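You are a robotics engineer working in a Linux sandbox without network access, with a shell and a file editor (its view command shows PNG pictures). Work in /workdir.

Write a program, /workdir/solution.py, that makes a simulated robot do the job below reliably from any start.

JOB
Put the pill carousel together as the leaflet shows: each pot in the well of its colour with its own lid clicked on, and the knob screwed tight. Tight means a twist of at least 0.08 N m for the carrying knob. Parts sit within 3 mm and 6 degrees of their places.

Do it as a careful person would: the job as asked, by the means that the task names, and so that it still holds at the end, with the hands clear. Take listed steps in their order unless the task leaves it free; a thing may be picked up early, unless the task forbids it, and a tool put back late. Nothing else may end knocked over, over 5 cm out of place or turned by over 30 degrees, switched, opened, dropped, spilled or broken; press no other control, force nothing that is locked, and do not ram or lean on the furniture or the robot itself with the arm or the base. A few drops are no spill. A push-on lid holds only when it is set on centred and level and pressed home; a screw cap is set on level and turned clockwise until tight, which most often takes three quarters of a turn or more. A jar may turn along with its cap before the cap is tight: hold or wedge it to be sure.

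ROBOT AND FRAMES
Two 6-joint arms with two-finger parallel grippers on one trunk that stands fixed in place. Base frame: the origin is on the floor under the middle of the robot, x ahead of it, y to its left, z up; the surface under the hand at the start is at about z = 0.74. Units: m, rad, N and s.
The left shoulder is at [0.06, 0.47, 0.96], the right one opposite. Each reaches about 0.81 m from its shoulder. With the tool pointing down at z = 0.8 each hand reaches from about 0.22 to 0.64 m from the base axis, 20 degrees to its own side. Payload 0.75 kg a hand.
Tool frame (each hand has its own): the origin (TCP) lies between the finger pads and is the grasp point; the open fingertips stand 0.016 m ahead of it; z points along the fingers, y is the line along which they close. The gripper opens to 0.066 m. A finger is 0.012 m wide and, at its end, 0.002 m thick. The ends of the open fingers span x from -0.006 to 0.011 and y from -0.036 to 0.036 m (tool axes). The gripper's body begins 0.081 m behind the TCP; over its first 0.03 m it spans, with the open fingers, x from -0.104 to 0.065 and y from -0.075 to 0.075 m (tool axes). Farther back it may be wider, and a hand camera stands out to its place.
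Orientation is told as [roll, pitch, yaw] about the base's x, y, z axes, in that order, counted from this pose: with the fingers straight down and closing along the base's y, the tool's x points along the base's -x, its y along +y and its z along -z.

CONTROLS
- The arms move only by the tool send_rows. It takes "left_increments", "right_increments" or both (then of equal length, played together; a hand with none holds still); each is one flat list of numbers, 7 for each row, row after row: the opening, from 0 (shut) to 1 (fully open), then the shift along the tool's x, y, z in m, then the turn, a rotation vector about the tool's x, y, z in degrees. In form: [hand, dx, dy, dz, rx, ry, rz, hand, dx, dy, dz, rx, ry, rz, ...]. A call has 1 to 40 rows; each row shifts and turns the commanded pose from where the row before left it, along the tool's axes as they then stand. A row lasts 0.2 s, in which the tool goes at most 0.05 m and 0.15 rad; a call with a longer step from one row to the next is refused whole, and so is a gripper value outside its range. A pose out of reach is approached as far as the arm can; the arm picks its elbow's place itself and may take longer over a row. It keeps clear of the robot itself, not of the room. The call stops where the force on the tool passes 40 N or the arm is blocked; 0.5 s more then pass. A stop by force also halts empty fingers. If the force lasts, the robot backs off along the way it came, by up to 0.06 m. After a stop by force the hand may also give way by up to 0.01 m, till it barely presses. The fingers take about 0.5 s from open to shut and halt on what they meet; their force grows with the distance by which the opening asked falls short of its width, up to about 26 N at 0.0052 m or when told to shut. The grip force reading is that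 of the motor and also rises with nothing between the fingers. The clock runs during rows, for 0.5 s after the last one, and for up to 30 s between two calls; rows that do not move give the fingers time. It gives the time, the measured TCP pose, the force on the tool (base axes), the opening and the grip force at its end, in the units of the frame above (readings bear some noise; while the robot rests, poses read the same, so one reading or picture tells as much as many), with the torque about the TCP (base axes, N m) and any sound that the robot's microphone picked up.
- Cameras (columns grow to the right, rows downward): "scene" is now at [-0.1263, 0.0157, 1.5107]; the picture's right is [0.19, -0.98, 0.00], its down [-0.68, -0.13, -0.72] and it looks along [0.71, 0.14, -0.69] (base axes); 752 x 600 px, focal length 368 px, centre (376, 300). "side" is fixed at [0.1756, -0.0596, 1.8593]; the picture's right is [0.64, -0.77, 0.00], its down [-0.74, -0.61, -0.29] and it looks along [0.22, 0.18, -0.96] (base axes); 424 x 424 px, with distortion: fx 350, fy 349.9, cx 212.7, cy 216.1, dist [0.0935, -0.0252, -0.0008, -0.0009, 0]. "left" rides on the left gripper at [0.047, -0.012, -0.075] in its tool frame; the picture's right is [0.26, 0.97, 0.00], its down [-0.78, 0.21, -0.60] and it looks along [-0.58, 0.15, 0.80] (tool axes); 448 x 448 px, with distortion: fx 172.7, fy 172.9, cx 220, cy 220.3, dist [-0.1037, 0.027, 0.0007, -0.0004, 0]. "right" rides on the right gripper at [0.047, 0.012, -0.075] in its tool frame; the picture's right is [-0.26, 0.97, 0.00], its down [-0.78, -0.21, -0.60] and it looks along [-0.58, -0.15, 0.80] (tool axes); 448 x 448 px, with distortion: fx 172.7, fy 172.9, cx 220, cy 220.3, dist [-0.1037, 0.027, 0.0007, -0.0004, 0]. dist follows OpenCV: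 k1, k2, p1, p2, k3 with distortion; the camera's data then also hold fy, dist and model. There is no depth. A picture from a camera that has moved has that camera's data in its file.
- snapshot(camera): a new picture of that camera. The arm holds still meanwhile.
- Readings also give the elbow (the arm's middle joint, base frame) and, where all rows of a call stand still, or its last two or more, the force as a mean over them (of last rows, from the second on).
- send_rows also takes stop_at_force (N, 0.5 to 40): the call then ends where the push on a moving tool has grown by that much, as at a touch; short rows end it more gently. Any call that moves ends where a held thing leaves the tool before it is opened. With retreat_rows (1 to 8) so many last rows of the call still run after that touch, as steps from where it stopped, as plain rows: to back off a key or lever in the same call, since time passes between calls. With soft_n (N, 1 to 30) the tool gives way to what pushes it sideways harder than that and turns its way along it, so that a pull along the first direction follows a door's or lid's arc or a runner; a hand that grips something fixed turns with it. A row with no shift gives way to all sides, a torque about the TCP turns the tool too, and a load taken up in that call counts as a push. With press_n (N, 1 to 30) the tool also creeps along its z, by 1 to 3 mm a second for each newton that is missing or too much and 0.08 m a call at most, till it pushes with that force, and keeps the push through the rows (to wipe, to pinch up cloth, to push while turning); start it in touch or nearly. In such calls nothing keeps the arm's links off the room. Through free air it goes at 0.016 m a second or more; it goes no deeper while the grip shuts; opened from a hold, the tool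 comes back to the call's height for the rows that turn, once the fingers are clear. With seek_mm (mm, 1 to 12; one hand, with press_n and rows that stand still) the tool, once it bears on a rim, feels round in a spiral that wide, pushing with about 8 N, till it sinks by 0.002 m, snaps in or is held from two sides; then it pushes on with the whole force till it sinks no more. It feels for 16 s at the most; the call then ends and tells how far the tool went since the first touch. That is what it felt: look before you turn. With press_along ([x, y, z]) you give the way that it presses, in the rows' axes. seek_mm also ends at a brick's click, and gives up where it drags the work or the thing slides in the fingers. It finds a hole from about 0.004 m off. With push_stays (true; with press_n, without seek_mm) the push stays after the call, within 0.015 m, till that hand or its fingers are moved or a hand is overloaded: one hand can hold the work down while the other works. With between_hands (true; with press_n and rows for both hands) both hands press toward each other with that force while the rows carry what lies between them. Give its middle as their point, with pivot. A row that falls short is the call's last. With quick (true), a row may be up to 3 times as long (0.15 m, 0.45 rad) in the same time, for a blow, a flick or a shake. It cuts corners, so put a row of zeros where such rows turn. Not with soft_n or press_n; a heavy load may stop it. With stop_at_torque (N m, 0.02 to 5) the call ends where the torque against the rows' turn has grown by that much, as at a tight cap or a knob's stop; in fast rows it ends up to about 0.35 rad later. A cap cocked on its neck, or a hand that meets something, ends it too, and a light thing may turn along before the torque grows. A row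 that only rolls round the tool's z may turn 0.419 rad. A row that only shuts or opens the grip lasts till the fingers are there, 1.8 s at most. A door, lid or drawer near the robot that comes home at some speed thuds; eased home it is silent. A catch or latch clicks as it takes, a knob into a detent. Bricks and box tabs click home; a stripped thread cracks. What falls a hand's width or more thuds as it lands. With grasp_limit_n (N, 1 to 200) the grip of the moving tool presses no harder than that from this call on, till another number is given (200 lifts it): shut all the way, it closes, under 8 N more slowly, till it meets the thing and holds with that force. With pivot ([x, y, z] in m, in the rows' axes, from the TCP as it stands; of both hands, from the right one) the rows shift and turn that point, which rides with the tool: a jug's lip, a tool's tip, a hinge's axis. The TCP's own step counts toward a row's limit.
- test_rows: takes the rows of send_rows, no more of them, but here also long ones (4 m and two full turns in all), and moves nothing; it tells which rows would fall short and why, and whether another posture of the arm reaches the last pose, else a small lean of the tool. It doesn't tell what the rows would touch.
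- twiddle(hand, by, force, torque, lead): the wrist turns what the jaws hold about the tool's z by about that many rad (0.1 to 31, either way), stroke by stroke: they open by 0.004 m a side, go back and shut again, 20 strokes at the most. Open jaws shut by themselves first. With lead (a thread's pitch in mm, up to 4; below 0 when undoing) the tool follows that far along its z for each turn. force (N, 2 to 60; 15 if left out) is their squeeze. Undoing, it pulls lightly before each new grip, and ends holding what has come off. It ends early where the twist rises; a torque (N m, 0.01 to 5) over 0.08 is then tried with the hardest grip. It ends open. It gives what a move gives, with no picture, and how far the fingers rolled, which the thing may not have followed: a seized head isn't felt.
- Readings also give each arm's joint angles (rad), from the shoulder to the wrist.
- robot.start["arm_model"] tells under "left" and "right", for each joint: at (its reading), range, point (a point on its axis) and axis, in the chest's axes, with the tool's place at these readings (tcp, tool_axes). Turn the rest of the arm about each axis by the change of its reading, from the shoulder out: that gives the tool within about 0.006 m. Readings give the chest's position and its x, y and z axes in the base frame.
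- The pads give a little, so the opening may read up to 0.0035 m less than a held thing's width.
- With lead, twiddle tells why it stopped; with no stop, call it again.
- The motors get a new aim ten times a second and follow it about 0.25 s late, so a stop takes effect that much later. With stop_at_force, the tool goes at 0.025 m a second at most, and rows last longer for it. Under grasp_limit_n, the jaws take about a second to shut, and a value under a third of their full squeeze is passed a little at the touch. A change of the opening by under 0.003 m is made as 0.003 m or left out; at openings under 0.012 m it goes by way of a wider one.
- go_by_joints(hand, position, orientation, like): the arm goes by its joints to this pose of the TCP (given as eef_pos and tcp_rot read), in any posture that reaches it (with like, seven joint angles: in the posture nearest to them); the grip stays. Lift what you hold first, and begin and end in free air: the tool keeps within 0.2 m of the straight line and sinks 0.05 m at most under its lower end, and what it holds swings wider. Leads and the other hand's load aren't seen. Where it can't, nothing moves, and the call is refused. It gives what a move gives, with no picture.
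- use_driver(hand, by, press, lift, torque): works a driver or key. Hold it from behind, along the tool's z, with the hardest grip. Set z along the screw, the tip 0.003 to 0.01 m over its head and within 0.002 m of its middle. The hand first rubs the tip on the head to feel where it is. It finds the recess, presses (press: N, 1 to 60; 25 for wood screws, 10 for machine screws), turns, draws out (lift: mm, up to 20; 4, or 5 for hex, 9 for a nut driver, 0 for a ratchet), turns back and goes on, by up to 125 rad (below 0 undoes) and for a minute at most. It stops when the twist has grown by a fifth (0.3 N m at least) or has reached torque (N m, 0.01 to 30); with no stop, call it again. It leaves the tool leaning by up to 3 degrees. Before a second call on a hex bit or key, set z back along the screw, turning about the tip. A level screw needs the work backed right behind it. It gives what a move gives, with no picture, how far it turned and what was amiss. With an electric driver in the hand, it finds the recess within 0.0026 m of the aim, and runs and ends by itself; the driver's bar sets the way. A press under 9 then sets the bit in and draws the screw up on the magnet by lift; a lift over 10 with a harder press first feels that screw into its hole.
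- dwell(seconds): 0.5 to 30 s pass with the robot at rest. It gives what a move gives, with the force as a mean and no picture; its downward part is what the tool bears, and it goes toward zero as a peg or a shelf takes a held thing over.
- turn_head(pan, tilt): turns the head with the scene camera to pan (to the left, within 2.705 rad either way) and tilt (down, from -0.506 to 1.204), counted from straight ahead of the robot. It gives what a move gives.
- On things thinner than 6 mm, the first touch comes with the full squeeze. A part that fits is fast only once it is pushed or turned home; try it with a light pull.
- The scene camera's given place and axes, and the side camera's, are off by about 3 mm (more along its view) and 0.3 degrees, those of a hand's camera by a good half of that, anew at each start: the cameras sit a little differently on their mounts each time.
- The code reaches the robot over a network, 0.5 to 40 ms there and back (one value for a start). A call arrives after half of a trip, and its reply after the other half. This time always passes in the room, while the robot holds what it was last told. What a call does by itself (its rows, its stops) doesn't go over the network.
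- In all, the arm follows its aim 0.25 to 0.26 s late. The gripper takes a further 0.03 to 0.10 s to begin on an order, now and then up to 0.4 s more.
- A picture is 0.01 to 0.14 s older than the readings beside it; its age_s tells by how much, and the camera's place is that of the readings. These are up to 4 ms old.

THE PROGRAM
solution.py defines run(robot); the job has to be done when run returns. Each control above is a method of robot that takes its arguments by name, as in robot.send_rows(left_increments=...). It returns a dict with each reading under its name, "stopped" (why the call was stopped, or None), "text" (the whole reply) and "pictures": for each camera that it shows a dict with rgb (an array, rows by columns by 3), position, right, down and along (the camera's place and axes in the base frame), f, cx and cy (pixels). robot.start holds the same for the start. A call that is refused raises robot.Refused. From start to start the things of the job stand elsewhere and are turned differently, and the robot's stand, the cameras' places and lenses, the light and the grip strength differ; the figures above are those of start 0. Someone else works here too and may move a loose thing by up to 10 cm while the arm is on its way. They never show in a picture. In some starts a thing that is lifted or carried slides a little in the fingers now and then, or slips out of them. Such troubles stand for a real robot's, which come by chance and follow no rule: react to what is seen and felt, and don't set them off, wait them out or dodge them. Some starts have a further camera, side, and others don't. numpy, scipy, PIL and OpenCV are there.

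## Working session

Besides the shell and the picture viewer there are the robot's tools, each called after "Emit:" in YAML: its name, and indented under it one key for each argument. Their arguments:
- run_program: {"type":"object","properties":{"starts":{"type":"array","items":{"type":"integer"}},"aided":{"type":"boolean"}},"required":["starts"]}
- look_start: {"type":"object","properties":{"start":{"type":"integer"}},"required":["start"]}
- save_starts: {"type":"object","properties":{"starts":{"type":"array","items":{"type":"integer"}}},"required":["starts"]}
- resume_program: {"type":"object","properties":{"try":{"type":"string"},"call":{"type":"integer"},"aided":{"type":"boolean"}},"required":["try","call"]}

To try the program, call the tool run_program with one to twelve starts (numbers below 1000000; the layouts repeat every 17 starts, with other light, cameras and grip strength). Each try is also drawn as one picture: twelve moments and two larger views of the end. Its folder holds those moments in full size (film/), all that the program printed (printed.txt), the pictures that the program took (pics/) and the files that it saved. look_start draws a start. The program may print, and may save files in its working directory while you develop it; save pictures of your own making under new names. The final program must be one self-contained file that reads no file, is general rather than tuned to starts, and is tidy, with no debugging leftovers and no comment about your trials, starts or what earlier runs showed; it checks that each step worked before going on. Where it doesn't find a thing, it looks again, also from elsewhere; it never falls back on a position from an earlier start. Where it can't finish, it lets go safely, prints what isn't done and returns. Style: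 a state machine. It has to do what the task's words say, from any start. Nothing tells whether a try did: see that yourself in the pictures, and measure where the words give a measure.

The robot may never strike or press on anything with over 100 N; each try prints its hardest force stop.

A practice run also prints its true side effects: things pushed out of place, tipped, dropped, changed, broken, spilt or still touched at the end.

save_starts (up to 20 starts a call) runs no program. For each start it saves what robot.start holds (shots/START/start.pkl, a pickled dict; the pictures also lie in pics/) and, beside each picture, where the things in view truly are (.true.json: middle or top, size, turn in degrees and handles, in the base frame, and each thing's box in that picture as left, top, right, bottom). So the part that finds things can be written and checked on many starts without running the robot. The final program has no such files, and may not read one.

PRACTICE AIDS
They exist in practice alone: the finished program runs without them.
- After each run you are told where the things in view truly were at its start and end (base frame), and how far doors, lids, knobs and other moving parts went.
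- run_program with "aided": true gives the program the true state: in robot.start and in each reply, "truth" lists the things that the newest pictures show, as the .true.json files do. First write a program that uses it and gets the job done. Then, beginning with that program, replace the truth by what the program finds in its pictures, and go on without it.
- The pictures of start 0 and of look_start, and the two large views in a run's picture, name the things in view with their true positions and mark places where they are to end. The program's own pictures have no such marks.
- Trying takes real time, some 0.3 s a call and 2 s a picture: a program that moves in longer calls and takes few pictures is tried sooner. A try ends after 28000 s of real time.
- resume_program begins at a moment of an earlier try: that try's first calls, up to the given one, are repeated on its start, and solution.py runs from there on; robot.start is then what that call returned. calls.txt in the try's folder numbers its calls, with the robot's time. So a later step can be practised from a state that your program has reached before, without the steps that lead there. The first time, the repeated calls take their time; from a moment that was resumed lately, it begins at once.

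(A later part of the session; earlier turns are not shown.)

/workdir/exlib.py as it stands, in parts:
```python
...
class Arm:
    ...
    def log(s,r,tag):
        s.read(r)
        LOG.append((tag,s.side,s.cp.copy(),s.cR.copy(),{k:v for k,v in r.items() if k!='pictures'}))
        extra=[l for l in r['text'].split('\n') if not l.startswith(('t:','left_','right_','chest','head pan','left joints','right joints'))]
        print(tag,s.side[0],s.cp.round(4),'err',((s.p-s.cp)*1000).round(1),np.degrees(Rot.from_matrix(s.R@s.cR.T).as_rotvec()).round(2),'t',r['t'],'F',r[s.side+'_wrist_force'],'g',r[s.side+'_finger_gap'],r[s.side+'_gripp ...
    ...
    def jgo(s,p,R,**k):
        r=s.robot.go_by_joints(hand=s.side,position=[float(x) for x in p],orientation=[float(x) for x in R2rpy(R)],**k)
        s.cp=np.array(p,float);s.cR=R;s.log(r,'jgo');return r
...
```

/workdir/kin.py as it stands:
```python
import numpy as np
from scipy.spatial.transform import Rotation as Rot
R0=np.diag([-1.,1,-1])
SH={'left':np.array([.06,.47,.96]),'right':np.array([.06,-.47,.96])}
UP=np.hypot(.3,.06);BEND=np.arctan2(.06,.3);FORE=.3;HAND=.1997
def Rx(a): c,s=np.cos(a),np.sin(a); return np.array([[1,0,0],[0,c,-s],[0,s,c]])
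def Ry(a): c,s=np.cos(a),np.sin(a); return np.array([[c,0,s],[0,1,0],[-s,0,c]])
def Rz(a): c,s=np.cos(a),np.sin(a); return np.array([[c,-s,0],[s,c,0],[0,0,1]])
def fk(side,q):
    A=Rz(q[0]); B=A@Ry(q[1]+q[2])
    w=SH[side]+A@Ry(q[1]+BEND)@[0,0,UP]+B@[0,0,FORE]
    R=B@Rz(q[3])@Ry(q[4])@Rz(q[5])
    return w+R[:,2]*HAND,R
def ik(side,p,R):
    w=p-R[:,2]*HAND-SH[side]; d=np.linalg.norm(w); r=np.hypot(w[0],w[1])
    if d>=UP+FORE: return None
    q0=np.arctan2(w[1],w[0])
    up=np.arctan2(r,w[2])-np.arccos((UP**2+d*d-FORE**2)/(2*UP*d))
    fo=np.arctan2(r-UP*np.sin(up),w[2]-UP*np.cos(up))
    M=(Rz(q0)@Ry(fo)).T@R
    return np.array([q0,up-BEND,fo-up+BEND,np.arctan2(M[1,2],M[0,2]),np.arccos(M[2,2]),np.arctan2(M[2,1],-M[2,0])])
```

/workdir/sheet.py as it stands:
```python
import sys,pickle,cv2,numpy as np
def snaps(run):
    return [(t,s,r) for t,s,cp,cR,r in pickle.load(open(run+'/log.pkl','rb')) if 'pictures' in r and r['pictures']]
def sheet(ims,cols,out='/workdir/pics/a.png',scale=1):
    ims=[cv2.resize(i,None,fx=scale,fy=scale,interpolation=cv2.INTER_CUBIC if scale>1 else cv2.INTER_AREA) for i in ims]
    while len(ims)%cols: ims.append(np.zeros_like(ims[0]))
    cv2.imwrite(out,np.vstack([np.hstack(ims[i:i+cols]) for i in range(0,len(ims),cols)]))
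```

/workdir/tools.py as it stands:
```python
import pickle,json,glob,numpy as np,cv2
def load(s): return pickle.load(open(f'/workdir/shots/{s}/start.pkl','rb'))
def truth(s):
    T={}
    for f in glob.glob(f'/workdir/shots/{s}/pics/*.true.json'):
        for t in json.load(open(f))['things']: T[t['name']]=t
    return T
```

```bash
mkdir -p /workdir/src; cd /workdir; cat > src/vis0.py <<'E'
import numpy as np, cv2
from scipy.spatial.transform import Rotation
def rotv(v): return Rotation.from_rotvec(v).as_matrix()
def pose(R=np.eye(3),p=(0,0,0)):
    T=np.eye(4);T[:3,:3]=R;T[:3,3]=p;return T
def apply(T,P): return np.asarray(P)@T[:3,:3].T+T[:3,3]
def inv(T): return pose(T[:3,:3].T,-T[:3,:3].T@T[:3,3])
WOOD=np.array([0.33,-0.25])
# hue angle, least and greatest saturation
PAINT={'wood':(-37,.3,.52),'grey':(90,0,.1),'red':(-3,.85,2.6),'orange':(-58,.85,2.6),'yellow':(-85,.7,3),'green':(-134,.6,2.4),
       'teal':(181,.5,2),'blue':(128,.6,2.2),'purple':(58,.7,2.2),'pink':(29,.33,1.1)}
def chroma(rgb):
    l=np.log(rgb+8.0);return np.stack([l[...,0]-l[...,1],l[...,2]-l[...,1]],-1),l.mean(-1)
class View:
    def __init__(s,pic,white=(0,0)):
        U,_,V=np.linalg.svd(np.column_stack([pic['right'],pic['down'],pic['along']]))
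        s.T=pose(U@V,pic['position'])
        s.f=np.array([pic['f'],pic.get('fy',pic['f'])]);s.c=np.array([pic['cx'],pic['cy']])
        s.dist=np.array(pic.get('dist',np.zeros(5)),float)
        s.rgb=np.asarray(pic['rgb'],np.float32);s.size=np.array(s.rgb.shape[1::-1])
        s.soft=cv2.GaussianBlur(s.rgb,(0,0),0.7)
        s.ab,s.light=chroma(s.soft);s.ab-=np.float32(white)
        s.hidden=np.zeros(s.rgb.shape[:2],np.uint8)
        w={}
        for n,(h,lo,hi) in PAINT.items():
            u=np.float32([np.cos(np.radians(h)),np.sin(np.radians(h))]);al=s.ab@u;m=np.clip(al,lo,hi)
            across=s.ab@np.float32([-u[1],u[0]])
            w[n]=1/(0.3+((al-m)/0.12)**2+(across/(0.08+0.1*m))**2)**2
        tot=sum(w.values());s.share={n:(v/tot).astype(np.float32) for n,v in w.items()}
    def pixels(s,P):
        Q=apply(inv(s.T),P);x=Q[...,:2]/np.maximum(Q[...,2:],1e-3)
        r2=(x*x).sum(-1,keepdims=True);k1,k2,p1,p2,k3=s.dist;xy=x[...,:1]*x[...,1:]
        return s.c+s.f*(x*(1+r2*(k1+r2*(k2+r2*k3)))+2*xy*[p1,p2]+(r2+2*x*x)*[p2,p1])
    def rays(s,px):
        K=np.array([[s.f[0],0,s.c[0]],[0,s.f[1],s.c[1]],[0,0,1]])
        x=cv2.undistortPointsIter(np.asarray(px,float).reshape(-1,1,2),K,s.dist,None,None,(3,12,1e-7))[:,0]
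        return np.c_[x,np.ones(len(x))]@s.T[:3,:3].T
def sample(img,px):
    m=np.asarray(px,np.float32).reshape(-1,px.shape[-2],2)
    o=cv2.remap(img,m[...,0],m[...,1],cv2.INTER_LINEAR,borderMode=cv2.BORDER_REPLICATE)
    return o.reshape(px.shape[:-1]+img.shape[2:])
from collections import namedtuple
Tube=namedtuple('Tube','paint r z0 z1 bore x y',defaults=(0,0,0))
def first_hit(view,px,bodies):
    d0=view.rays(px);best=np.full(len(d0),np.inf);who=np.full(len(d0),-1);k=0
    for T,tubes in bodies:
        Ti=inv(T);o0=apply(Ti,view.T[:3,3]);d=d0@Ti[:3,:3].T;a=(d[:,:2]**2).sum(1)+1e-12
        for t in tubes:
            o=o0-(t.x,t.y,0);b=d[:,:2]@o[:2];c=o[:2]@o[:2];hits=[]
            for z in (t.z0,t.z1):
                l=(z-o[2])/(d[:,2]+1e-12);r2=c+l*(2*b+l*a);hits.append((l,(r2<t.r**2)&(r2>=t.bore**2)))
            for r,sg in ((t.r,-1),(t.bore,1)):
                D=b*b-a*(c-r*r);l=(sg*np.sqrt(np.maximum(D,0))-b)/a;z=o[2]+l*d[:,2];hits.append((l,(D>0)&(z>t.z0)&(z<t.z1)))
            for l,ok in hits:
                ok&=(l>0)&(l<best);best[ok]=l[ok];who[ok]=k
            k+=1
    return who
def outline(view,T,tubes,others=()):
    """rows: tube index, radius flag(0 outer/1 bore), angle, height share; tangent"""
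    eye=apply(inv(T),view.T[:3,3]);S=[]
    for i,t in enumerate(tubes):
        e=eye-(t.x,t.y,0);size=view.f[0]/np.linalg.norm(e-(0,0,t.z1))
        n=int(np.clip(2*t.r*size,20,120));a=np.arange(n)*2*np.pi/n
        for bore in ((0,1) if t.bore else (0,)):
            for h in (0,1): S.append(np.c_[np.full(n,i),np.full(n,bore),a,np.full(n,h),np.zeros(n)])
        d=np.hypot(*e[:2]);m=int((t.z1-t.z0)*size/3)
        if d>t.r and m:
            for sg in (-1,1):
                S.append(np.c_[np.full(m,i),np.zeros(m),np.full(m,np.arctan2(e[1],e[0])+sg*np.arccos(t.r/d)),(np.arange(m)+.5)/m,np.ones(m)])
    S=np.vstack(S);P=points(tubes,S)
    tan=np.where(S[:,4:]>0,[0,0,1],np.c_[-np.sin(S[:,2]),np.cos(S[:,2]),0*S[:,2]])
    px=view.pixels(apply(T,P));n=(view.pixels(apply(T,P+1e-4*tan))-px)[:,::-1]*[1,-1];n/=np.linalg.norm(n,axis=1,keepdims=True)+1e-12
    ok=(px>4).all(1)&(px<view.size-5).all(1)&(apply(inv(view.T)@T,P)[:,2]>0.01)
    ok[ok]=view.hidden[px[ok,1].astype(int),px[ok,0].astype(int)]==0
    S,px,n=S[ok],px[ok],n[ok]
    if not len(S): return S,n,[]
    bodies=[(T,tubes),*others];paints=np.array([t.paint for _,ts in bodies for t in ts]+['']);own=S[:,0].astype(int)
    a,b,c,d=first_hit(view,np.vstack([px+k*n for k in (-2,-0.15,0.15,2)]),bodies).reshape(4,-1)
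    p=paints[own]
    fwd=(b==own)&(paints[a]==p)&(paints[c]!=p)&(paints[d]!=p)
    back=(c==own)&(paints[d]==p)&(paints[b]!=p)&(paints[a]!=p)
    n[back]*=-1;ok=fwd|back
    return S[ok],n[ok],p[ok]
def points(tubes,S):
    t=np.array([u[1:] for u in tubes],float)[S[:,0].astype(int)]
    r=np.where(S[:,1]>0,t[:,3],t[:,0])
    return np.c_[t[:,4]+r*np.cos(S[:,2]),t[:,5]+r*np.sin(S[:,2]),t[:,1]+S[:,3]*(t[:,2]-t[:,1])]
def shares(view,paint,px):
    out=np.zeros(px.shape[:-1],np.float32)
    for p in set(paint): out[paint==p]=sample(view.share[p],px[paint==p])
    return out
def edges(view,px,n,paint,reach):
    s=np.arange(-reach-3,reach+3.1,0.5);line=px[:,None]+s[:,None]*n[:,None]
    rgb=sample(view.soft,line);m=shares(view,paint,line)
    g=np.linalg.norm(rgb[:,7:-5]-rgb[:,5:-7],axis=2);s=s[6:-6]
    fitness=np.maximum(m[:,3:-9],m[:,1:-11])*(1-np.minimum(m[:,9:-3],m[:,11:-1]))
    peak=np.zeros_like(g,bool);peak[:,1:-1]=(g[:,1:-1]>=g[:,:-2])&(g[:,1:-1]>g[:,2:])
    score=peak*fitness*g/(g+8)*np.exp(-0.5*(s/reach)**2)
    k=score.argmax(1).clip(1,len(s)-2);i=np.arange(len(px));a,b,c=g[i,k-1],g[i,k],g[i,k+1]
    off=s[k]+0.25*np.clip((a-c)/np.minimum(a-2*b+c,-1e-6),-1,1)
    return off,score[i,k]>0.12
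def fit(view,T0,tubes,others=(),tilt=0.06,turn=0.06,move=0.01,shift=24):
    T=T0.copy()
    if shift:
        S,n,paint=outline(view,T,tubes,others)
        if len(S)<8: return None
        px=view.pixels(apply(T,points(tubes,S)));g=np.arange(-shift,shift+1,2);g=np.stack(np.meshgrid(g,g),-1).reshape(-1,2)
        at=px[:,None]+g
        sc=(shares(view,paint,at-2.5*n[:,None])*(1-shares(view,paint,at+2.5*n[:,None]))).mean(0)*np.exp(-0.15*(g**2).sum(1)/shift**2)
        c=apply(T,points(tubes,S)).mean(0);depth=apply(inv(view.T),c)[2]
        r=view.rays(view.pixels(c)+np.array([[0,0],g[sc.argmax()]]));r/=np.linalg.norm(r,axis=1,keepdims=True)
        T[:3,3]+=(r[1]-r[0])*np.linalg.norm(c-view.T[:3,3])
    prior=np.diag(1/np.array([tilt,tilt,turn,move,move,move])**2)
    for reach,scale in ((9,4),(7,2.5),(4,1.2),(3,.7),(2.5,.6)):
        S,n,paint=outline(view,T,tubes,others)
        if len(S)<8: return None
        P=points(tubes,S);px=view.pixels(apply(T,P));off,ok=edges(view,px,n,paint,reach);e=px+off[:,None]*n
        for _ in range(4):
            W=apply(T,P);px=view.pixels(W);res=((e-px)*n).sum(1)
            G=np.stack([((view.pixels(W+d)-px)*n).sum(1) for d in 1e-5*np.eye(3)],1)*1e5
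            J=np.c_[np.cross(W-T[:3,3],G),G];w=ok/(1+(res/scale)**2)/0.25*min(1,60/len(S))
            x=np.r_[Rotation.from_matrix(T[:3,:3]@T0[:3,:3].T).as_rotvec(),T[:3,3]-T0[:3,3]]
            H=J.T@(J*w[:,None]);d=np.linalg.solve(H+prior,J.T@(w*res)-prior@x)
            T=pose(rotv(d[:3])@T[:3,:3],T[:3,3]+d[3:])
    good=ok&(abs(res)<1)
    return dict(T=T,H=H,S=S,n=n,e=e,good=good,ok=ok,res=res,q=good.mean())
E
cat > m1.py <<'E'
import sys;sys.path.insert(0,'src')
from vis0 import *
from sheet import *
from tools import *
from scipy.optimize import least_squares
np.set_printoptions(suppress=True,linewidth=200,precision=2)
COL=['red','orange','yellow','green','blue','purple','pink']
def Rz(a): return rotv([0,0,a])
def tt(d):
    rw,ro,ri,z0,z1=d
    return [Tube('grey',.098,0,z0),Tube('grey',.015,z0,.028)]+[Tube(c,ro,z0,z1,ri,rw*np.cos(-i*2*np.pi/7),rw*np.sin(-i*2*np.pi/7)) for i,c in enumerate(COL)]
def draw(v,f,tubes,sc=2):
    im=cv2.resize(v.rgb[...,::-1].astype(np.uint8),None,fx=sc,fy=sc,interpolation=cv2.INTER_CUBIC)
    px=v.pixels(apply(f['T'],points(tubes,f['S'])))
    for p,g in zip(px,f['good']): cv2.circle(im,tuple(((p+.5)*sc*8).astype(int)-4),8,(255,255,0) if g else (0,0,255),-1,cv2.LINE_AA,3)
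    return im
def measure(items,model,d0,label):
    d=np.array(d0,float)
    for it in range(3):
        F=[]
        for k,(v,T,kw) in enumerate(items):
            f=fit(v,T,model(d),**(kw if it==0 else dict(kw,shift=0)));items[k]=(v,f['T'],kw);F.append(f)
        def res(x):
            o=[]
            for k,((v,T,kw),f) in enumerate(zip(items,F)):
                y=x[len(d)+6*k:len(d)+6*k+6];T2=pose(rotv(y[:3]*1e-2)@T[:3,:3],T[:3,3]+y[3:]*1e-3)
                px=v.pixels(apply(T2,points(model(x[:len(d)]*1e-3),f['S'])))
                o+=[((f['e']-px)*f['n']).sum(1)[f['ok']],y*0.02]
            return np.concatenate(o)
        r=least_squares(res,np.r_[d*1e3,np.zeros(6*len(items))],loss='cauchy',f_scale=.5);d=r.x[:len(d)]*1e-3
    print(label,d*1e3,'q',np.array([f['q'] for f in F]),'med',np.median(abs(r.fun)).round(2))
    return d,F
if __name__=='__main__':
    out=[]
    for run in ('runs/005_start9','runs/005_start26'):
        S=snaps(run);T=truth(9)
        V={}
        for t,s,r in S: V.setdefault(t,[]).append(View(r['pictures'][s]))
        items=[]
        for v in V['tt']:
            best=max((fit(v,pose(Rz(a),(.521,.376,.74)),tt([.068,.026,.0228,.004,.012]),turn=.2) for a in np.radians([153,-117+180,-117,-27])),key=lambda f:f['q'])
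            items.append((v,best['T'],{}));print(np.degrees(Rotation.from_matrix(best['T'][:3,:3]).as_euler('xyz')),(best['T'][:3,3]-(.521,.376,.74))*1e3)
        d,F=measure(items,tt,[.068,.026,.0228,.004,.012],'tt')
        out+=[draw(v,f,tt(d)) for (v,_,_),f in zip(items,F)][1:]
    sheet(out[:2],2)
E
python3 m1.py
```

```text
[ -1.02  -1.87 153.64] [ 1.19  3.18 -5.1 ]
[ -2.17  -1.39 153.38] [ 1.18  0.43 -4.13]
[ -0.23  -1.32 152.62] [ 1.63 -6.51 -3.27]
tt [67.03 25.56 21.86  4.02 12.86] q [0.84 0.81 0.75] med 0.27
[ -1.48  -1.46 153.27] [ 1.46  5.45 -5.23]
[ -2.03  -1.18 153.03] [ 1.43  2.78 -4.24]
[ -0.37  -1.07 152.4 ] [ 1.5  -3.76 -3.54]
tt [67.1  25.57 21.82  4.15 12.96] q [0.81 0.8  0.72] med 0.25
```

View /workdir/pics/a.png

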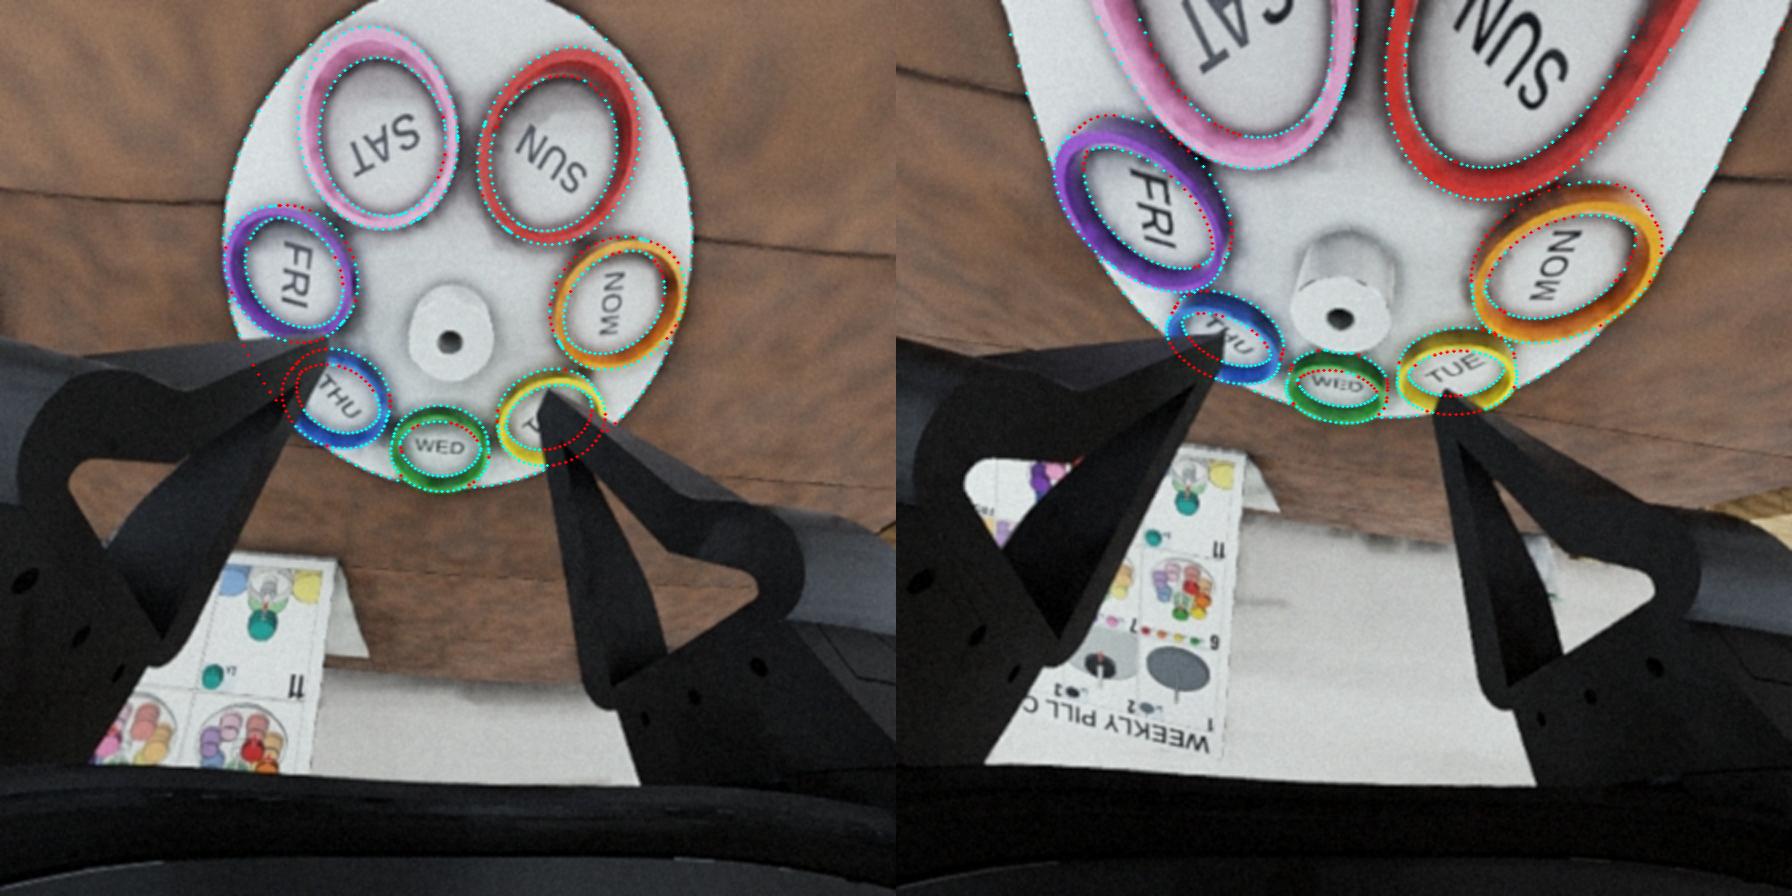

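```bash
cd /workdir; cat > m2.py <<'E'
from m1 import *
R0=np.diag([-1.,1,-1])
def toolT(r,s): return pose(Rotation.from_euler('xyz',r[s+'_tcp_rot']).as_matrix()@R0,r[s+'_eef_pos'])
if __name__=='__main__':
    np.set_printoptions(precision=4)
    M={}
    for side in ('left','right'):
        Ms=[inv(toolT(load(s),side))@View(load(s)['pictures'][side]).T for s in range(8)]
        M[side]=np.mean(Ms,0);print(M[side],np.std(Ms,0).max())
    v=View(load(0)['pictures']['left']);v.T=M['left']
    for y,pts in ((-.033,[(248,254),(249,268),(133,495),(112,503),(20,640)]),(.033,[(415,294),(406,310),(444,525),(470,535),(505,635)])):
        r=v.rays(np.array(pts)/1.5);o=v.T[:3,3];print(o+r*((y-o[1])/r[:,1:2]))
    # triangulate between the gaps 0.045 and 0.02
    def tri(a,b,sg):
        r=v.rays(np.array([a,b])/1.5);o=[v.T[:3,3]-[0,sg*g/2,0] for g in (.045,.02)]
        A=sum(np.eye(3)-np.outer(d,d)/(d@d) for d in r);B=sum((np.eye(3)-np.outer(d,d)/(d@d))@p for d,p in zip(r,o));return np.linalg.solve(A,B)
    print(tri((272,258),(980-672,268),-1),tri((165,508),(905-672,517),-1),tri((113,375),(893-672,385),-1))
    print(tri((386,290),(1028-672,280),1),tri((415,520),(1042-672,520),1),tri((640,440),(1255-672,425),1),tri((555,378),(1150-672,360),1),tri((555,430),(1160-672,412),1))
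E
python3 m2.py
```

```text
[[ 0.2563 -0.7752 -0.5773  0.0469]
 [ 0.9666  0.2058  0.1527 -0.0126]
 [ 0.0004 -0.5972  0.8021 -0.0744]
 [ 0.      0.      0.      1.    ]] 0.0010892185773702784
[[-0.2555 -0.7756 -0.5771  0.0474]
 [ 0.9668 -0.2049 -0.1526  0.0126]
 [ 0.0001 -0.597   0.8023 -0.0745]
 [ 0.      0.      0.      1.    ]] 0.0014302195487490483
[[ 0.0075 -0.033   0.0162]
 [ 0.0001 -0.033   0.0201]
 [-0.0066 -0.033  -0.0587]
 [-0.0008 -0.033  -0.0618]
 [-0.0005 -0.033  -0.0732]]
[[ 0.0078  0.033   0.0165]
 [-0.0005  0.033   0.0172]
 [-0.0166  0.033  -0.0556]
 [-0.0085  0.033  -0.0596]
 [-0.0086  0.033  -0.0733]]
[ 0.011  -0.0008  0.0088] [-0.0118 -0.006  -0.0585] [ 0.0206 -0.0091 -0.0545]
[ 0.0077 -0.0022  0.0146] [-0.0219  0.0059 -0.0534] [ 0.024   0.0243 -0.0539] [ 0.0315 -0.0003 -0.0527] [ 0.0243  0.0053 -0.0547]
```

```bash
cd /workdir; cat > m3.py <<'E'
from m2 import *
np.set_printoptions(precision=4)
MR=np.array([[0.2563,-0.7752,-0.5773],[0.9666,0.2058,0.1527],[0.0004,-0.5972,0.8021]])
starts=list(range(17))+[17,18,22,39,1000,123456]
def view(s,side):
    d=load(s);v=View(d['pictures'][side]);v.T=inv(toolT(d,side))@v.T;v.given=v.T[:3,3].copy()
    v.T[:3,3]=[.047,-.0125 if side=='left' else .0125,-.0745];return v
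# segments for the left camera, by mean-picture pixels and rough z
v=view(0,'left')
def at(p,z): r=v.rays(np.array([p])/1.5-.17)[0];return v.T[:3,3]+r*(z-v.T[2,3])/r[2]
SEG=np.array([[at((243,280),.012),at((160,445),-.04)],[at((238,255),.012),at((140,264),-.025)],
 [at((408,322),.012),at((435,475),-.04)],[at((425,301),.012),at((520,361),-.025)]])
def obs(v,side,SEG):
    t=np.linspace(0,1,25)[:,None];m=np.array([1,1 if side=='left' else -1,1])
    P=np.vstack([a+t*(b-a) for a,b in SEG])*m;D=np.repeat(SEG[:,1]-SEG[:,0],25,0)*m
    px=v.pixels(P);n=(v.pixels(P+1e-3*D)-px)[:,::-1]*[1,-1];n/=np.linalg.norm(n,axis=1,keepdims=True)
    n*=np.repeat([1,-1,-1,1],25)[:,None]*m[1]
    return P,px,n
def search(v,px,n,reach):
    s=np.arange(-reach-2,reach+2.1,.5);l=sample(v.light,px[:,None]+s[:,None]*n[:,None]);I=np.exp(l)
    g=I[:,6:-2]-I[:,2:-6];sc=(l[:,8:]-l[:,:-8]);s=s[4:-4]
    pk=np.zeros_like(g,bool);pk[:,1:-1]=(g[:,1:-1]>=g[:,:-2])&(g[:,1:-1]>g[:,2:]);sc=sc*pk*np.exp(-.3*(s/reach)**2)
    k=sc.argmax(1).clip(1,len(s)-2);i=np.arange(len(px));a,b,c=g[i,k-1],g[i,k],g[i,k+1]
    return s[k]+0.25*np.clip((a-c)/np.minimum(a-2*b+c,-1e-6),-1,1),sc[i,k]>.15
V=[(view(s,side),side) for s in starts for side in ('left','right')]
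for it in range(3):
    RES=[];X=[]
    for v,side in V:
        for reach in (10,5,3):
            P,px,n=obs(v,side,SEG);off,ok=search(v,px,n,reach)
            G=np.stack([((v.pixels(P-d)-px)*n).sum(1) for d in 1e-5*np.eye(3)],1)*1e5;d=np.zeros(3)
            for k in range(6):
                r=off-G@d;w=ok/(1+(r/(3 if k<2 else .7))**2);d=np.linalg.solve(G.T@(G*w[:,None])+np.eye(3)*1e4,G.T@(w*off))
            v.T[:3,3]+=d
        RES.append(np.where(ok,r,np.nan));X.append(v.T[:3,3]*[1,1 if side=='left' else -1,1])
    X=np.array(X);R=np.nanmedian(RES,0);mean=X.mean(0)-[.047,-.0125,-.0745]
    print('mean',mean,'std',X.std(0),'res',np.nanmedian(abs(np.array(RES)-R)),R.reshape(4,25)[:,::6].round(2))
    v0=view(0,'left');P,px,n=obs(v0,'left',SEG)
    for k in range(4):
        c=np.polyfit(np.linspace(0,1,25),R[25*k:25*k+25],1)
        for e,i in ((0,25*k),(1,25*k+24)):
            r=v0.rays(px[i]+n[i]*np.polyval(c,e))[0];SEG[k,e]=v0.T[:3,3]+r*(SEG[k,e,2]-v0.T[2,3])/r[2]-mean
print(SEG.reshape(4,6))
G=np.array([v.given*[1,1 if side=='left' else -1,1] for v,side in V]);print('given std',G.std(0),'diff std',(G-X).std(0),G.mean(0))
print((X[:8]*1e3).round(1))
E
python3 m3.py
```

```text
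mean [ 0.0001 -0.0003 -0.0041] std [0.0011 0.0011 0.0024] res 0.16654968274179913 [[ 0.05  0.05  0.01 -0.23 -0.32]
 [ 0.07  0.09 -0.16 -0.51 -1.15]
 [ 0.19  0.21  0.12 -0.01 -0.24]
 [-0.72  0.24  0.73  1.34  2.13]]
mean [-0.0001 -0.     -0.0005] std [0.0012 0.0011 0.0017] res 0.15478032468001807 [[-0.18 -0.05  0.02 -0.15 -0.05]
 [-0.25 -0.02 -0.1  -0.11 -0.33]
 [-0.03  0.08  0.05  0.09 -0.03]
 [-0.12  0.37  0.32  0.3   0.2 ]]
mean [-0. -0. -0.] std [0.0012 0.0011 0.0017] res 0.15091223246038926 [[-0.19 -0.03  0.03 -0.11 -0.02]
 [-0.3   0.01 -0.02  0.   -0.17]
 [-0.07  0.03  0.03  0.04 -0.02]
 [ 0.11  0.43  0.27  0.05 -0.27]]
[[-0.0011 -0.0326  0.0167 -0.0268 -0.0403 -0.0353]
 [ 0.0083 -0.0351  0.0167  0.0175 -0.0458 -0.0203]
 [-0.0028  0.0338  0.0167 -0.0228  0.0398 -0.0353]
 [ 0.0075  0.0363  0.0167  0.0161  0.0505 -0.0203]]
given std [0.0006 0.0006 0.0002] diff std [0.0014 0.0014 0.0017] [ 0.0472 -0.0126 -0.0744]
[[ 47.3 -12.3 -73.9]
 [ 46.6 -14.9 -75.1]
 [ 47.3 -11.7 -75.5]
 [ 45.1 -12.4 -72.5]
 [ 48.9 -12.  -77.9]
 [ 47.4 -13.4 -74.4]
 [ 47.4 -13.2 -75.2]
 [ 44.9 -13.2 -71.7]]
```

```bash
cd /workdir; cat > m4.py <<'E'
from m2 import *
from kin import fk,ik
FINGER=np.array([[-.002,-.001,.017],[.009,-.001,.017],[-.002,.003,.017],[.009,.003,.017],[-.024,.004,-.056],[.033,-.001,-.053],[.033,.012,-.053],[.025,.026,-.05],[.018,.018,-.022],[-.024,.026,-.056],[.014,.045,-.066],[-.012,.045,-.066]])
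def mask(v,Ttool,gap):
    for sg in (-1,1):
        P=FINGER*[1,sg,1]+[0,sg*gap/2,0];Q=apply(inv(v.T)@Ttool,P);x=Q[:,:2]/np.maximum(Q[:,2:],.004)
        h=cv2.convexHull(x.astype(np.float32))[:,0];t=np.linspace(0,1,12)[:,None,None];h=(h*(1-t)+np.roll(h,-1,0)*t).transpose(1,0,2).reshape(-1,2).clip(-1.7,1.7)
        px=v.pixels(apply(v.T,np.c_[h,np.ones(len(h))]));cv2.fillPoly(v.hidden,[px.round().astype(np.int32)],1)
    v.hidden[385:]=1;v.hidden[:]=cv2.dilate(v.hidden,np.ones((9,9),np.uint8))
if __name__=='__main__':
    np.set_printoptions(precision=2)
    for run in ('runs/005_start9','runs/005_start26'):
      for side in ('left','right'):
        A=np.array([inv(toolT(r['last'],s))@View(r['pictures'][s]).T for t,s,r in snaps(run) if s==side][:8])
        print(A[:,:3,3].mean(0)*1e3,A[:,:3,3].std(0)*1e3,A[:,:3,:3].std(0).max()*1e3)
    out=[]
    for t,s,r in snaps('runs/004_start9')[:4]+snaps('runs/005_start9')[-4:-2]:
        v=View(r['pictures'][s]);mask(v,toolT(r['last'],s),r['last'][s+'_finger_gap'])
        im=(255*(v.rgb[...,::-1]/255)**.6).astype(np.uint8);cs,_=cv2.findContours(v.hidden,cv2.RETR_LIST,cv2.CHAIN_APPROX_NONE);cv2.drawContours(im,cs,-1,(0,0,255),1);out.append(im)
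    sheet(out,3)
E
python3 m4.py
```

```text
[ 46.78 -12.96 -74.4 ] [0.23 0.24 0.2 ] 0.6305922746706311
[ 47.24  12.97 -74.62] [0.3  0.08 0.15] 0.9040270790926479
[ 48.17 -11.84 -74.6 ] [0.36 0.26 0.37] 0.7737996085009257
[ 47.69  11.95 -74.4 ] [0.23 0.12 0.13] 0.6918897051944841
```

View /workdir/pics/a.png

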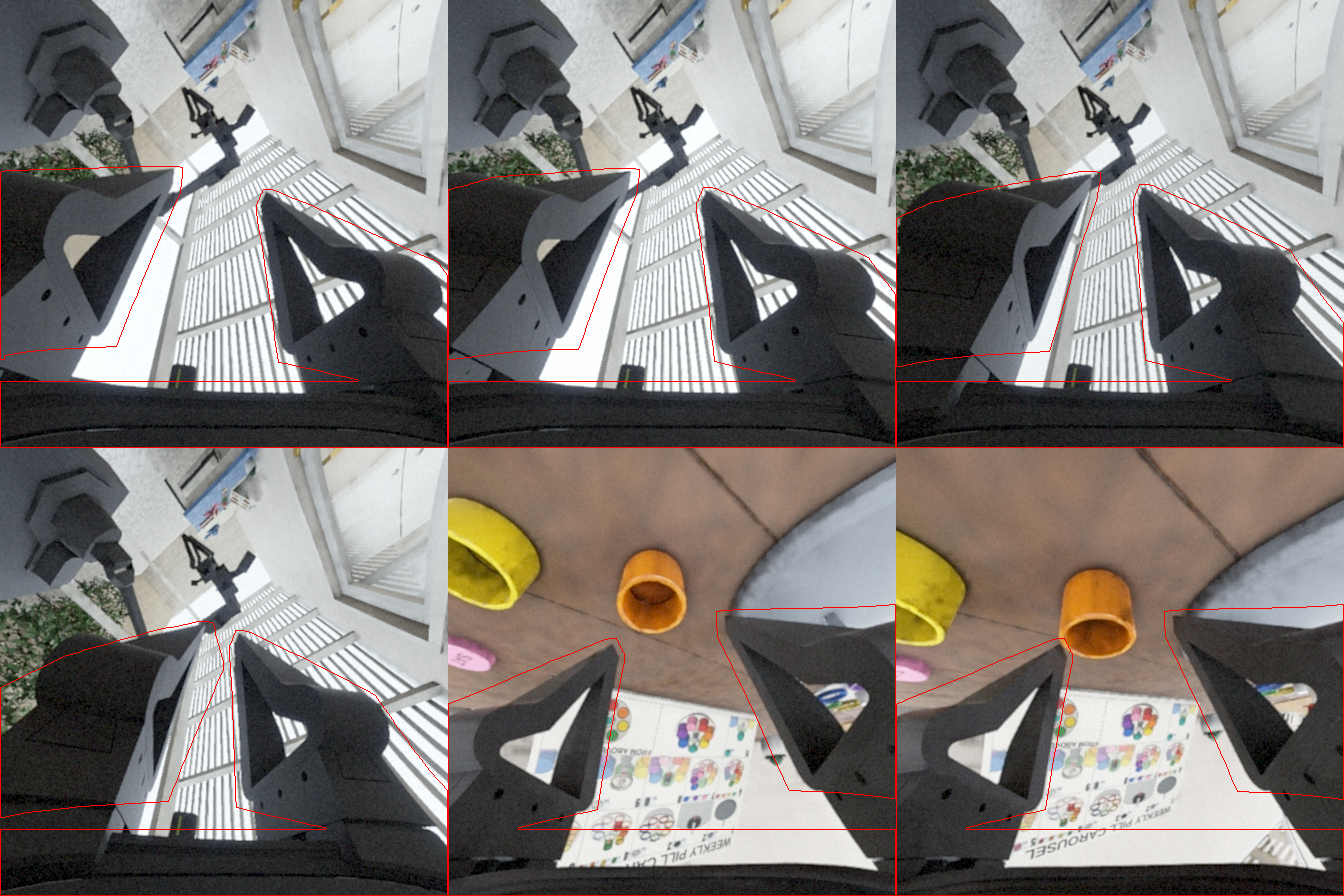

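```bash
cd /workdir; cat > m5.py <<'E'
from m4 import *
np.set_printoptions(precision=2)
def world(T,d=(.0208,.0245,.0277,.0128,.0098,.029,.012,.08)):
    o=[]
    for n,t in T.items():
        x,y,_=t['centre'];c=n.split()[0]
        if 'pill pot' in n: o.append(Tube(c,d[0],.74,.774,0,x,y))
        elif 'lid' in n: o.append(Tube(c,d[1],.74,.7515,0,x,y))
        elif 'ring' in n: o.append(Tube('grey',d[2],.74,.748,0,x,y))
        elif 'long' in n: o.append(Tube('grey',d[3],.74,.78,0,x,y))
        elif 'short' in n: o.append(Tube('grey',d[4],.74,.752,0,x,y))
        elif 'dish' in n: o.append(Tube('grey',d[5],.74,.754,0,x,y))
        elif 'foot' in n: o.append(Tube('grey',d[7],.74,.74+d[6],0,x,y))
        else:
            a=np.radians(t['yaw']-90)
            o+=[Tube('grey',.098,.74,.7445,0,x,y)]+[Tube(c,.0255,.7445,.7528,.0219,x+.067*np.cos(a-i*2*np.pi/7),y+.067*np.sin(a-i*2*np.pi/7)) for i,c in enumerate(COL)]
    return o
def shifted(tubes,c): return [t._replace(x=t.x-c[0],y=t.y-c[1],z0=t.z0-c[2],z1=t.z1-c[2]) for t in tubes]
if __name__=='__main__':
  D={}
  for run in ('runs/005_start9','runs/005_start26'):
    T=truth(9);out=[];items=[]
    for t,s,r in snaps(run)[:-2]:
        v=View(r['pictures'][s]);Tt=toolT(r['last'],s);mask(v,Tt,.066);c=Tt[:3,3]
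        tubes=shifted(world(T),c)
        f=fit(v,pose(p=c),tubes,shift=14);f=fit(v,f['T'],tubes,shift=0)
        true=pose(p=c)@inv(f['T'])@Tt
        q=ik(s,Tt[:3,3],Tt[:3,:3]);qt=ik(s,true[:3,3],true[:3,:3])
        print('%-9s'%t,s[0],'q %.2f'%f['q'],'dp',(true[:3,3]-c)*1e3,'dr',np.degrees(Rotation.from_matrix(true[:3,:3]@Tt[:3,:3].T).as_rotvec()),'dq',np.round((qt-q)*1e3) if qt is not None else '', q.round(1))
        D.setdefault(run,[]).append((s,Tt,true,f['H'],ik(s,Tt[:3,3],Tt[:3,:3])));out.append(draw(v,f,tubes,1))
  pickle.dump(D,open('poses.pkl','wb'))
E
python3 m5.py
```

```text
Traceback (most recent call last):
  File "/workdir/m5.py", line 26, in <module>
    f=fit(v,pose(p=c),tubes,shift=14);f=fit(v,f['T'],tubes,shift=0)
  File "/workdir/src/vis0.py", line 117, in fit
    P=points(tubes,S);px=view.pixels(apply(T,P));off,ok=edges(view,px,n,paint,reach);e=px+off[:,None]*n
                                                        ~~~~~^^^^^^^^^^^^^^^^^^^^^^^
  File "/workdir/src/vis0.py", line 94, in edges
    rgb=sample(view.soft,line);m=shares(view,paint,line)
                                 ~~~~~~^^^^^^^^^^^^^^^^^
  File "/workdir/src/vis0.py", line 90, in shares
    for p in set(paint): out[paint==p]=sample(view.share[p],px[paint==p])
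                                              ~~~~~~~~~~^^^
KeyError: np.str_('glide')
```

```bash
cd /workdir; sed -i "s/elif 'lid' in n:/elif 'pot lid' in n:/" m5.py; python3 m5.py
```

```text
foot      l q 0.88 dp [-0.06  4.17  3.47] dr [-2.26  0.75 -1.34] dq [ 20. -39.  63. -43. -39.  41.] [-0.7  0.8  0.7  0.   1.6 -0. ]
foot      l q 0.96 dp [0.09 2.3  5.65] dr [-0.92  0.57 -0.55] dq [ 11. -13.   5. -27.   5.  28.] [-0.7  0.7  1.2  0.   1.1 -0. ]
foot      l q 0.86 dp [0.71 5.92 5.66] dr [-0.64  0.03  0.15] dq [ 13. -21.  19. -26.  -5.  26.] [-0.7  0.5  1.5  0.   0.5 -0. ]
foot      l q 0.92 dp [0.87 9.2  3.65] dr [-0.6  -0.74  0.93] dq [ 14. -23.  33.  22. -27. -23.] [-0.7  0.4  1.9 -0.   0.1  0. ]
tt        l q 0.84 dp [-1.57  1.3   3.19] dr [-1.88 -0.36 -0.62] dq [ 15. -17.  18. -35. -13.  40.] [-0.2  0.5  1.5 -0.   1.2  0. ]
tt        l q 0.88 dp [-0.96  2.47  2.95] dr [-2.08 -0.29 -0.34] dq [ 19. -16.  18. -42. -13.  48.] [-0.2  0.6  1.5 -0.   1.   0. ]
tt        l q 0.73 dp [-1.56  7.25  2.97] dr [-0.68 -0.59  0.37] dq [ 21. -16.  21. -76. -16.  82.] [-0.2  0.4  2.  -0.   0.2  0. ]
short     l q 0.78 dp [-1.04  2.61  3.06] dr [-1.22 -0.1   0.87] dq [ 24. -19.  11. -41.  -0.  45.] [-0.3  0.1  2.5 -0.   0.5  0. ]
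short     l q 0.77 dp [-0.46  7.47  3.18] dr [-0.02 -0.36  1.26] dq [ 29. -23.  13.  11.  -4.  -3.] [-0.3  0.1  2.8 -3.1  0.2  3.1]
dish      l q 0.85 dp [-0.77  2.88  2.77] dr [-1.32  0.13  0.71] dq [ 21. -17.  14. -39.  -6.  41.] [-0.5  0.2  2.3 -0.   0.6  0. ]
dish      l q 0.81 dp [0.96 8.16 2.93] dr [-0.33 -0.45  1.52] dq [   26.   -18.    17. -6273.     8.   -11.] [-0.5  0.2  2.6  3.1  0.1  3.1]
long      l q 0.80 dp [-0.01  2.99  3.08] dr [-1.61  0.81  0.55] dq [ 23. -18.  15. -44.  -8.  44.] [-0.8  0.3  2.1  0.   0.8  0. ]
long      l q 0.81 dp [2.09 6.35 3.17] dr [-0.82 -0.03  1.11] dq [ 22. -19.  18. -99.  -9.  97.] [-0.8  0.2  2.4  0.   0.1  0. ]
ring      l q 0.72 dp [-0.33  3.72  4.75] dr [-1.63  1.24  0.2 ] dq [ 19. -23.  26. -43. -12.  41.] [-1.   0.6  1.6  0.   0.9 -0. ]
ring      l q 0.77 dp [2.89 7.46 4.4 ] dr [-1.33  0.76  0.84] dq [  26.  -22.   27. -116.  -14.  113.] [-1.   0.5  2.   0.   0.2 -0. ]
yellowlid r q 0.78 dp [-0.91  6.19 -0.91] dr [ 0.74 -2.    5.2 ] dq [ 17.  -1.   6. -28. -34. -58.] [ 1.1  0.7  1.5 -0.   1.  -0. ]
yellowlid r q 0.72 dp [-6.58  7.8   3.54] dr [ 0.04 -2.83  5.55] dq [ 20.  -5.   4. -10. -24. -78.] [ 1.1  0.5  1.9 -0.   0.2  0. ]
knob      r q 0.76 dp [-0.38  5.81 -1.23] dr [ 0.06 -2.64  4.68] dq [ 19.  -3.  12. -38. -37. -49.] [ 0.9  0.9  1.  -0.   1.2  0. ]
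knob      r q 0.72 dp [-4.34  7.73  2.94] dr [-0.44 -2.91  5.23] dq [ 16.  -3.   2. -15. -23. -74.] [ 0.9  0.6  1.6 -0.   0.4  0. ]
pinkpot   r q 0.86 dp [-0.02  5.27 -0.67] dr [-0.68 -2.95  5.04] dq [ 24.  -6.  14. -50. -38. -39.] [ 0.8  0.7  1.3 -0.   1.1  0. ]
pinkpot   r q 0.80 dp [-4.28  8.79  2.32] dr [-1.5  -3.54  5.33] dq [ 27.  -3.   7. -95. -29.   4.] [ 0.8  0.5  1.8 -0.   0.3  0. ]
orangepot r q 0.87 dp [-2.25  6.71  0.73] dr [-1.67 -5.38  3.71] dq [ 31. -36.  82. -85. -97. -10.] [0.7 1.  0.8 0.  1.  0. ]
orangepot r q 0.84 dp [-3.91  7.71  1.46] dr [-1.55 -6.26  3.57] dq [  34.  -24.   68. -132. -106.   43.] [0.7 0.9 1.1 0.  0.6 0. ]
foot      l q 0.88 dp [-0.87  2.5   3.6 ] dr [-2.3   0.87 -1.02] dq [ 17. -34.  52. -44. -33.  33.] [-0.7  0.8  0.7 -0.   1.6 -0. ]
foot      l q 0.94 dp [0.16 0.01 5.63] dr [-0.89  0.82 -0.27] dq [  8.  -5. -11. -27.  16.  20.] [-0.7  0.7  1.1 -0.   1.1 -0. ]
foot      l q 0.83 dp [1.55 3.21 5.26] dr [-0.67  0.51  0.34] dq [ 11. -11.   1. -29.  10.  22.] [-0.7  0.5  1.5 -0.   0.5  0. ]
foot      l q 0.89 dp [0.89 6.75 3.44] dr [-0.7  -0.49  1.14] dq [  9. -18.  25.  37. -21. -47.] [-0.7  0.4  1.9 -0.   0.1  0. ]
tt        l q 0.83 dp [-1.22 -1.14  3.48] dr [-1.84 -0.11 -0.19] dq [ 10. -12.   9. -35.  -4.  28.] [-0.2  0.5  1.5 -0.   1.1  0. ]
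tt        l q 0.87 dp [-0.89 -0.08  3.18] dr [-2.01 -0.06  0.  ] dq [ 14. -12.  11. -41.  -5.  36.] [-0.2  0.6  1.5 -0.   1.   0. ]
tt        l q 0.71 dp [-1.21  4.66  3.18] dr [-0.84 -0.36  0.65] dq [ 15. -14.  15. -63.  -9.  59.] [-0.2  0.4  2.  -0.   0.2  0. ]
short     l q 0.80 dp [-0.76  0.19  2.46] dr [-1.21 -0.01  1.11] dq [ 16. -14.   7. -41.   1.  32.] [-0.3  0.1  2.5 -0.   0.5  0. ]
short     l q 0.79 dp [-0.03  4.94  3.21] dr [-0.   -0.17  1.66] dq [   12.   -22.     7.  6234.   -13. -6249.] [-0.3  0.1  2.8 -3.1  0.2  3.1]
dish      l q 0.86 dp [-0.85  0.32  3.05] dr [-1.25  0.37  1.01] dq [ 14. -13.   6. -40.   2.  30.] [-0.5  0.3  2.3 -0.   0.6  0. ]
dish      l q 0.78 dp [1.05 5.41 3.05] dr [-0.43 -0.15  1.36] dq [   19.   -17.    10. -6248.    -1.   -41.] [-0.5  0.2  2.6  3.1  0.1  3.1]
long      l q 0.79 dp [-0.66  0.67  3.18] dr [-1.54  1.01  0.86] dq [ 17. -13.   8. -45.  -1.  34.] [-0.8  0.3  2.1 -0.   0.8  0. ]
long      l q 0.82 dp [2.35 4.18 3.  ] dr [-0.79  0.28  1.38] dq [ 18. -14.   9. -76.  -1.  64.] [-0.8  0.2  2.4 -0.   0.1  0. ]
ring      l q 0.76 dp [-1.02  1.43  4.16] dr [-1.24  0.94  0.56] dq [ 11. -17.  16. -32.  -7.  20.] [-0.9  0.6  1.6 -0.   0.9  0. ]
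ring      l q 0.66 dp [-1.17  8.39  7.03] dr [-0.74  0.86  1.19] dq [ 15. -34.  33. -65.   0.  50.] [-0.9  0.5  2.   0.   0.2 -0. ]
yellowlid r q 0.73 dp [-2.04  9.06 -0.49] dr [ 0.74 -2.19  5.07] dq [ 23.   3.  -4. -32. -30. -48.] [ 1.1  0.7  1.5 -0.   1.   0. ]
yellowlid r q 0.73 dp [-7.37 10.57  3.95] dr [ 0.24 -2.89  5.5 ] dq [ 25.  -2.  -3. -20. -24. -62.] [ 1.1  0.5  1.9 -0.   0.2  0. ]
knob      r q 0.82 dp [-1.26  8.6  -0.95] dr [ 0.22 -2.79  4.61] dq [ 24.   1.   4. -39. -36. -43.] [ 0.9  0.9  1.  -0.   1.2 -0. ]
knob      r q 0.68 dp [-5.24 10.67  2.11] dr [-0.13 -3.27  4.89] dq [ 24.   2.   0. -37. -34. -42.] [ 0.9  0.7  1.6  0.   0.4 -0. ]
pinkpot   r q 0.91 dp [-0.57  8.05 -0.42] dr [-0.5  -3.05  4.9 ] dq [ 28.  -3.   8. -49. -38. -34.] [0.8 0.7 1.3 0.  1.1 0. ]
pinkpot   r q 0.82 dp [-4.74 11.48  3.41] dr [-1.29 -3.68  5.16] dq [  33.   -3.    3. -106.  -30.   23.] [ 0.8  0.5  1.8  0.   0.3 -0. ]
orangepot r q 0.82 dp [-3.17  8.84  1.18] dr [-1.32 -5.98  3.51] dq [  36.  -42.   96.  -92. -116.    3.] [ 0.7  1.   0.8  0.   1.  -0. ]
orangepot r q 0.82 dp [-4.79 10.11  2.58] dr [-1.13 -6.31  3.77] dq [  37.  -25.   68. -123. -111.   37.] [ 0.7  0.9  1.1  0.   0.6 -0. ]
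```

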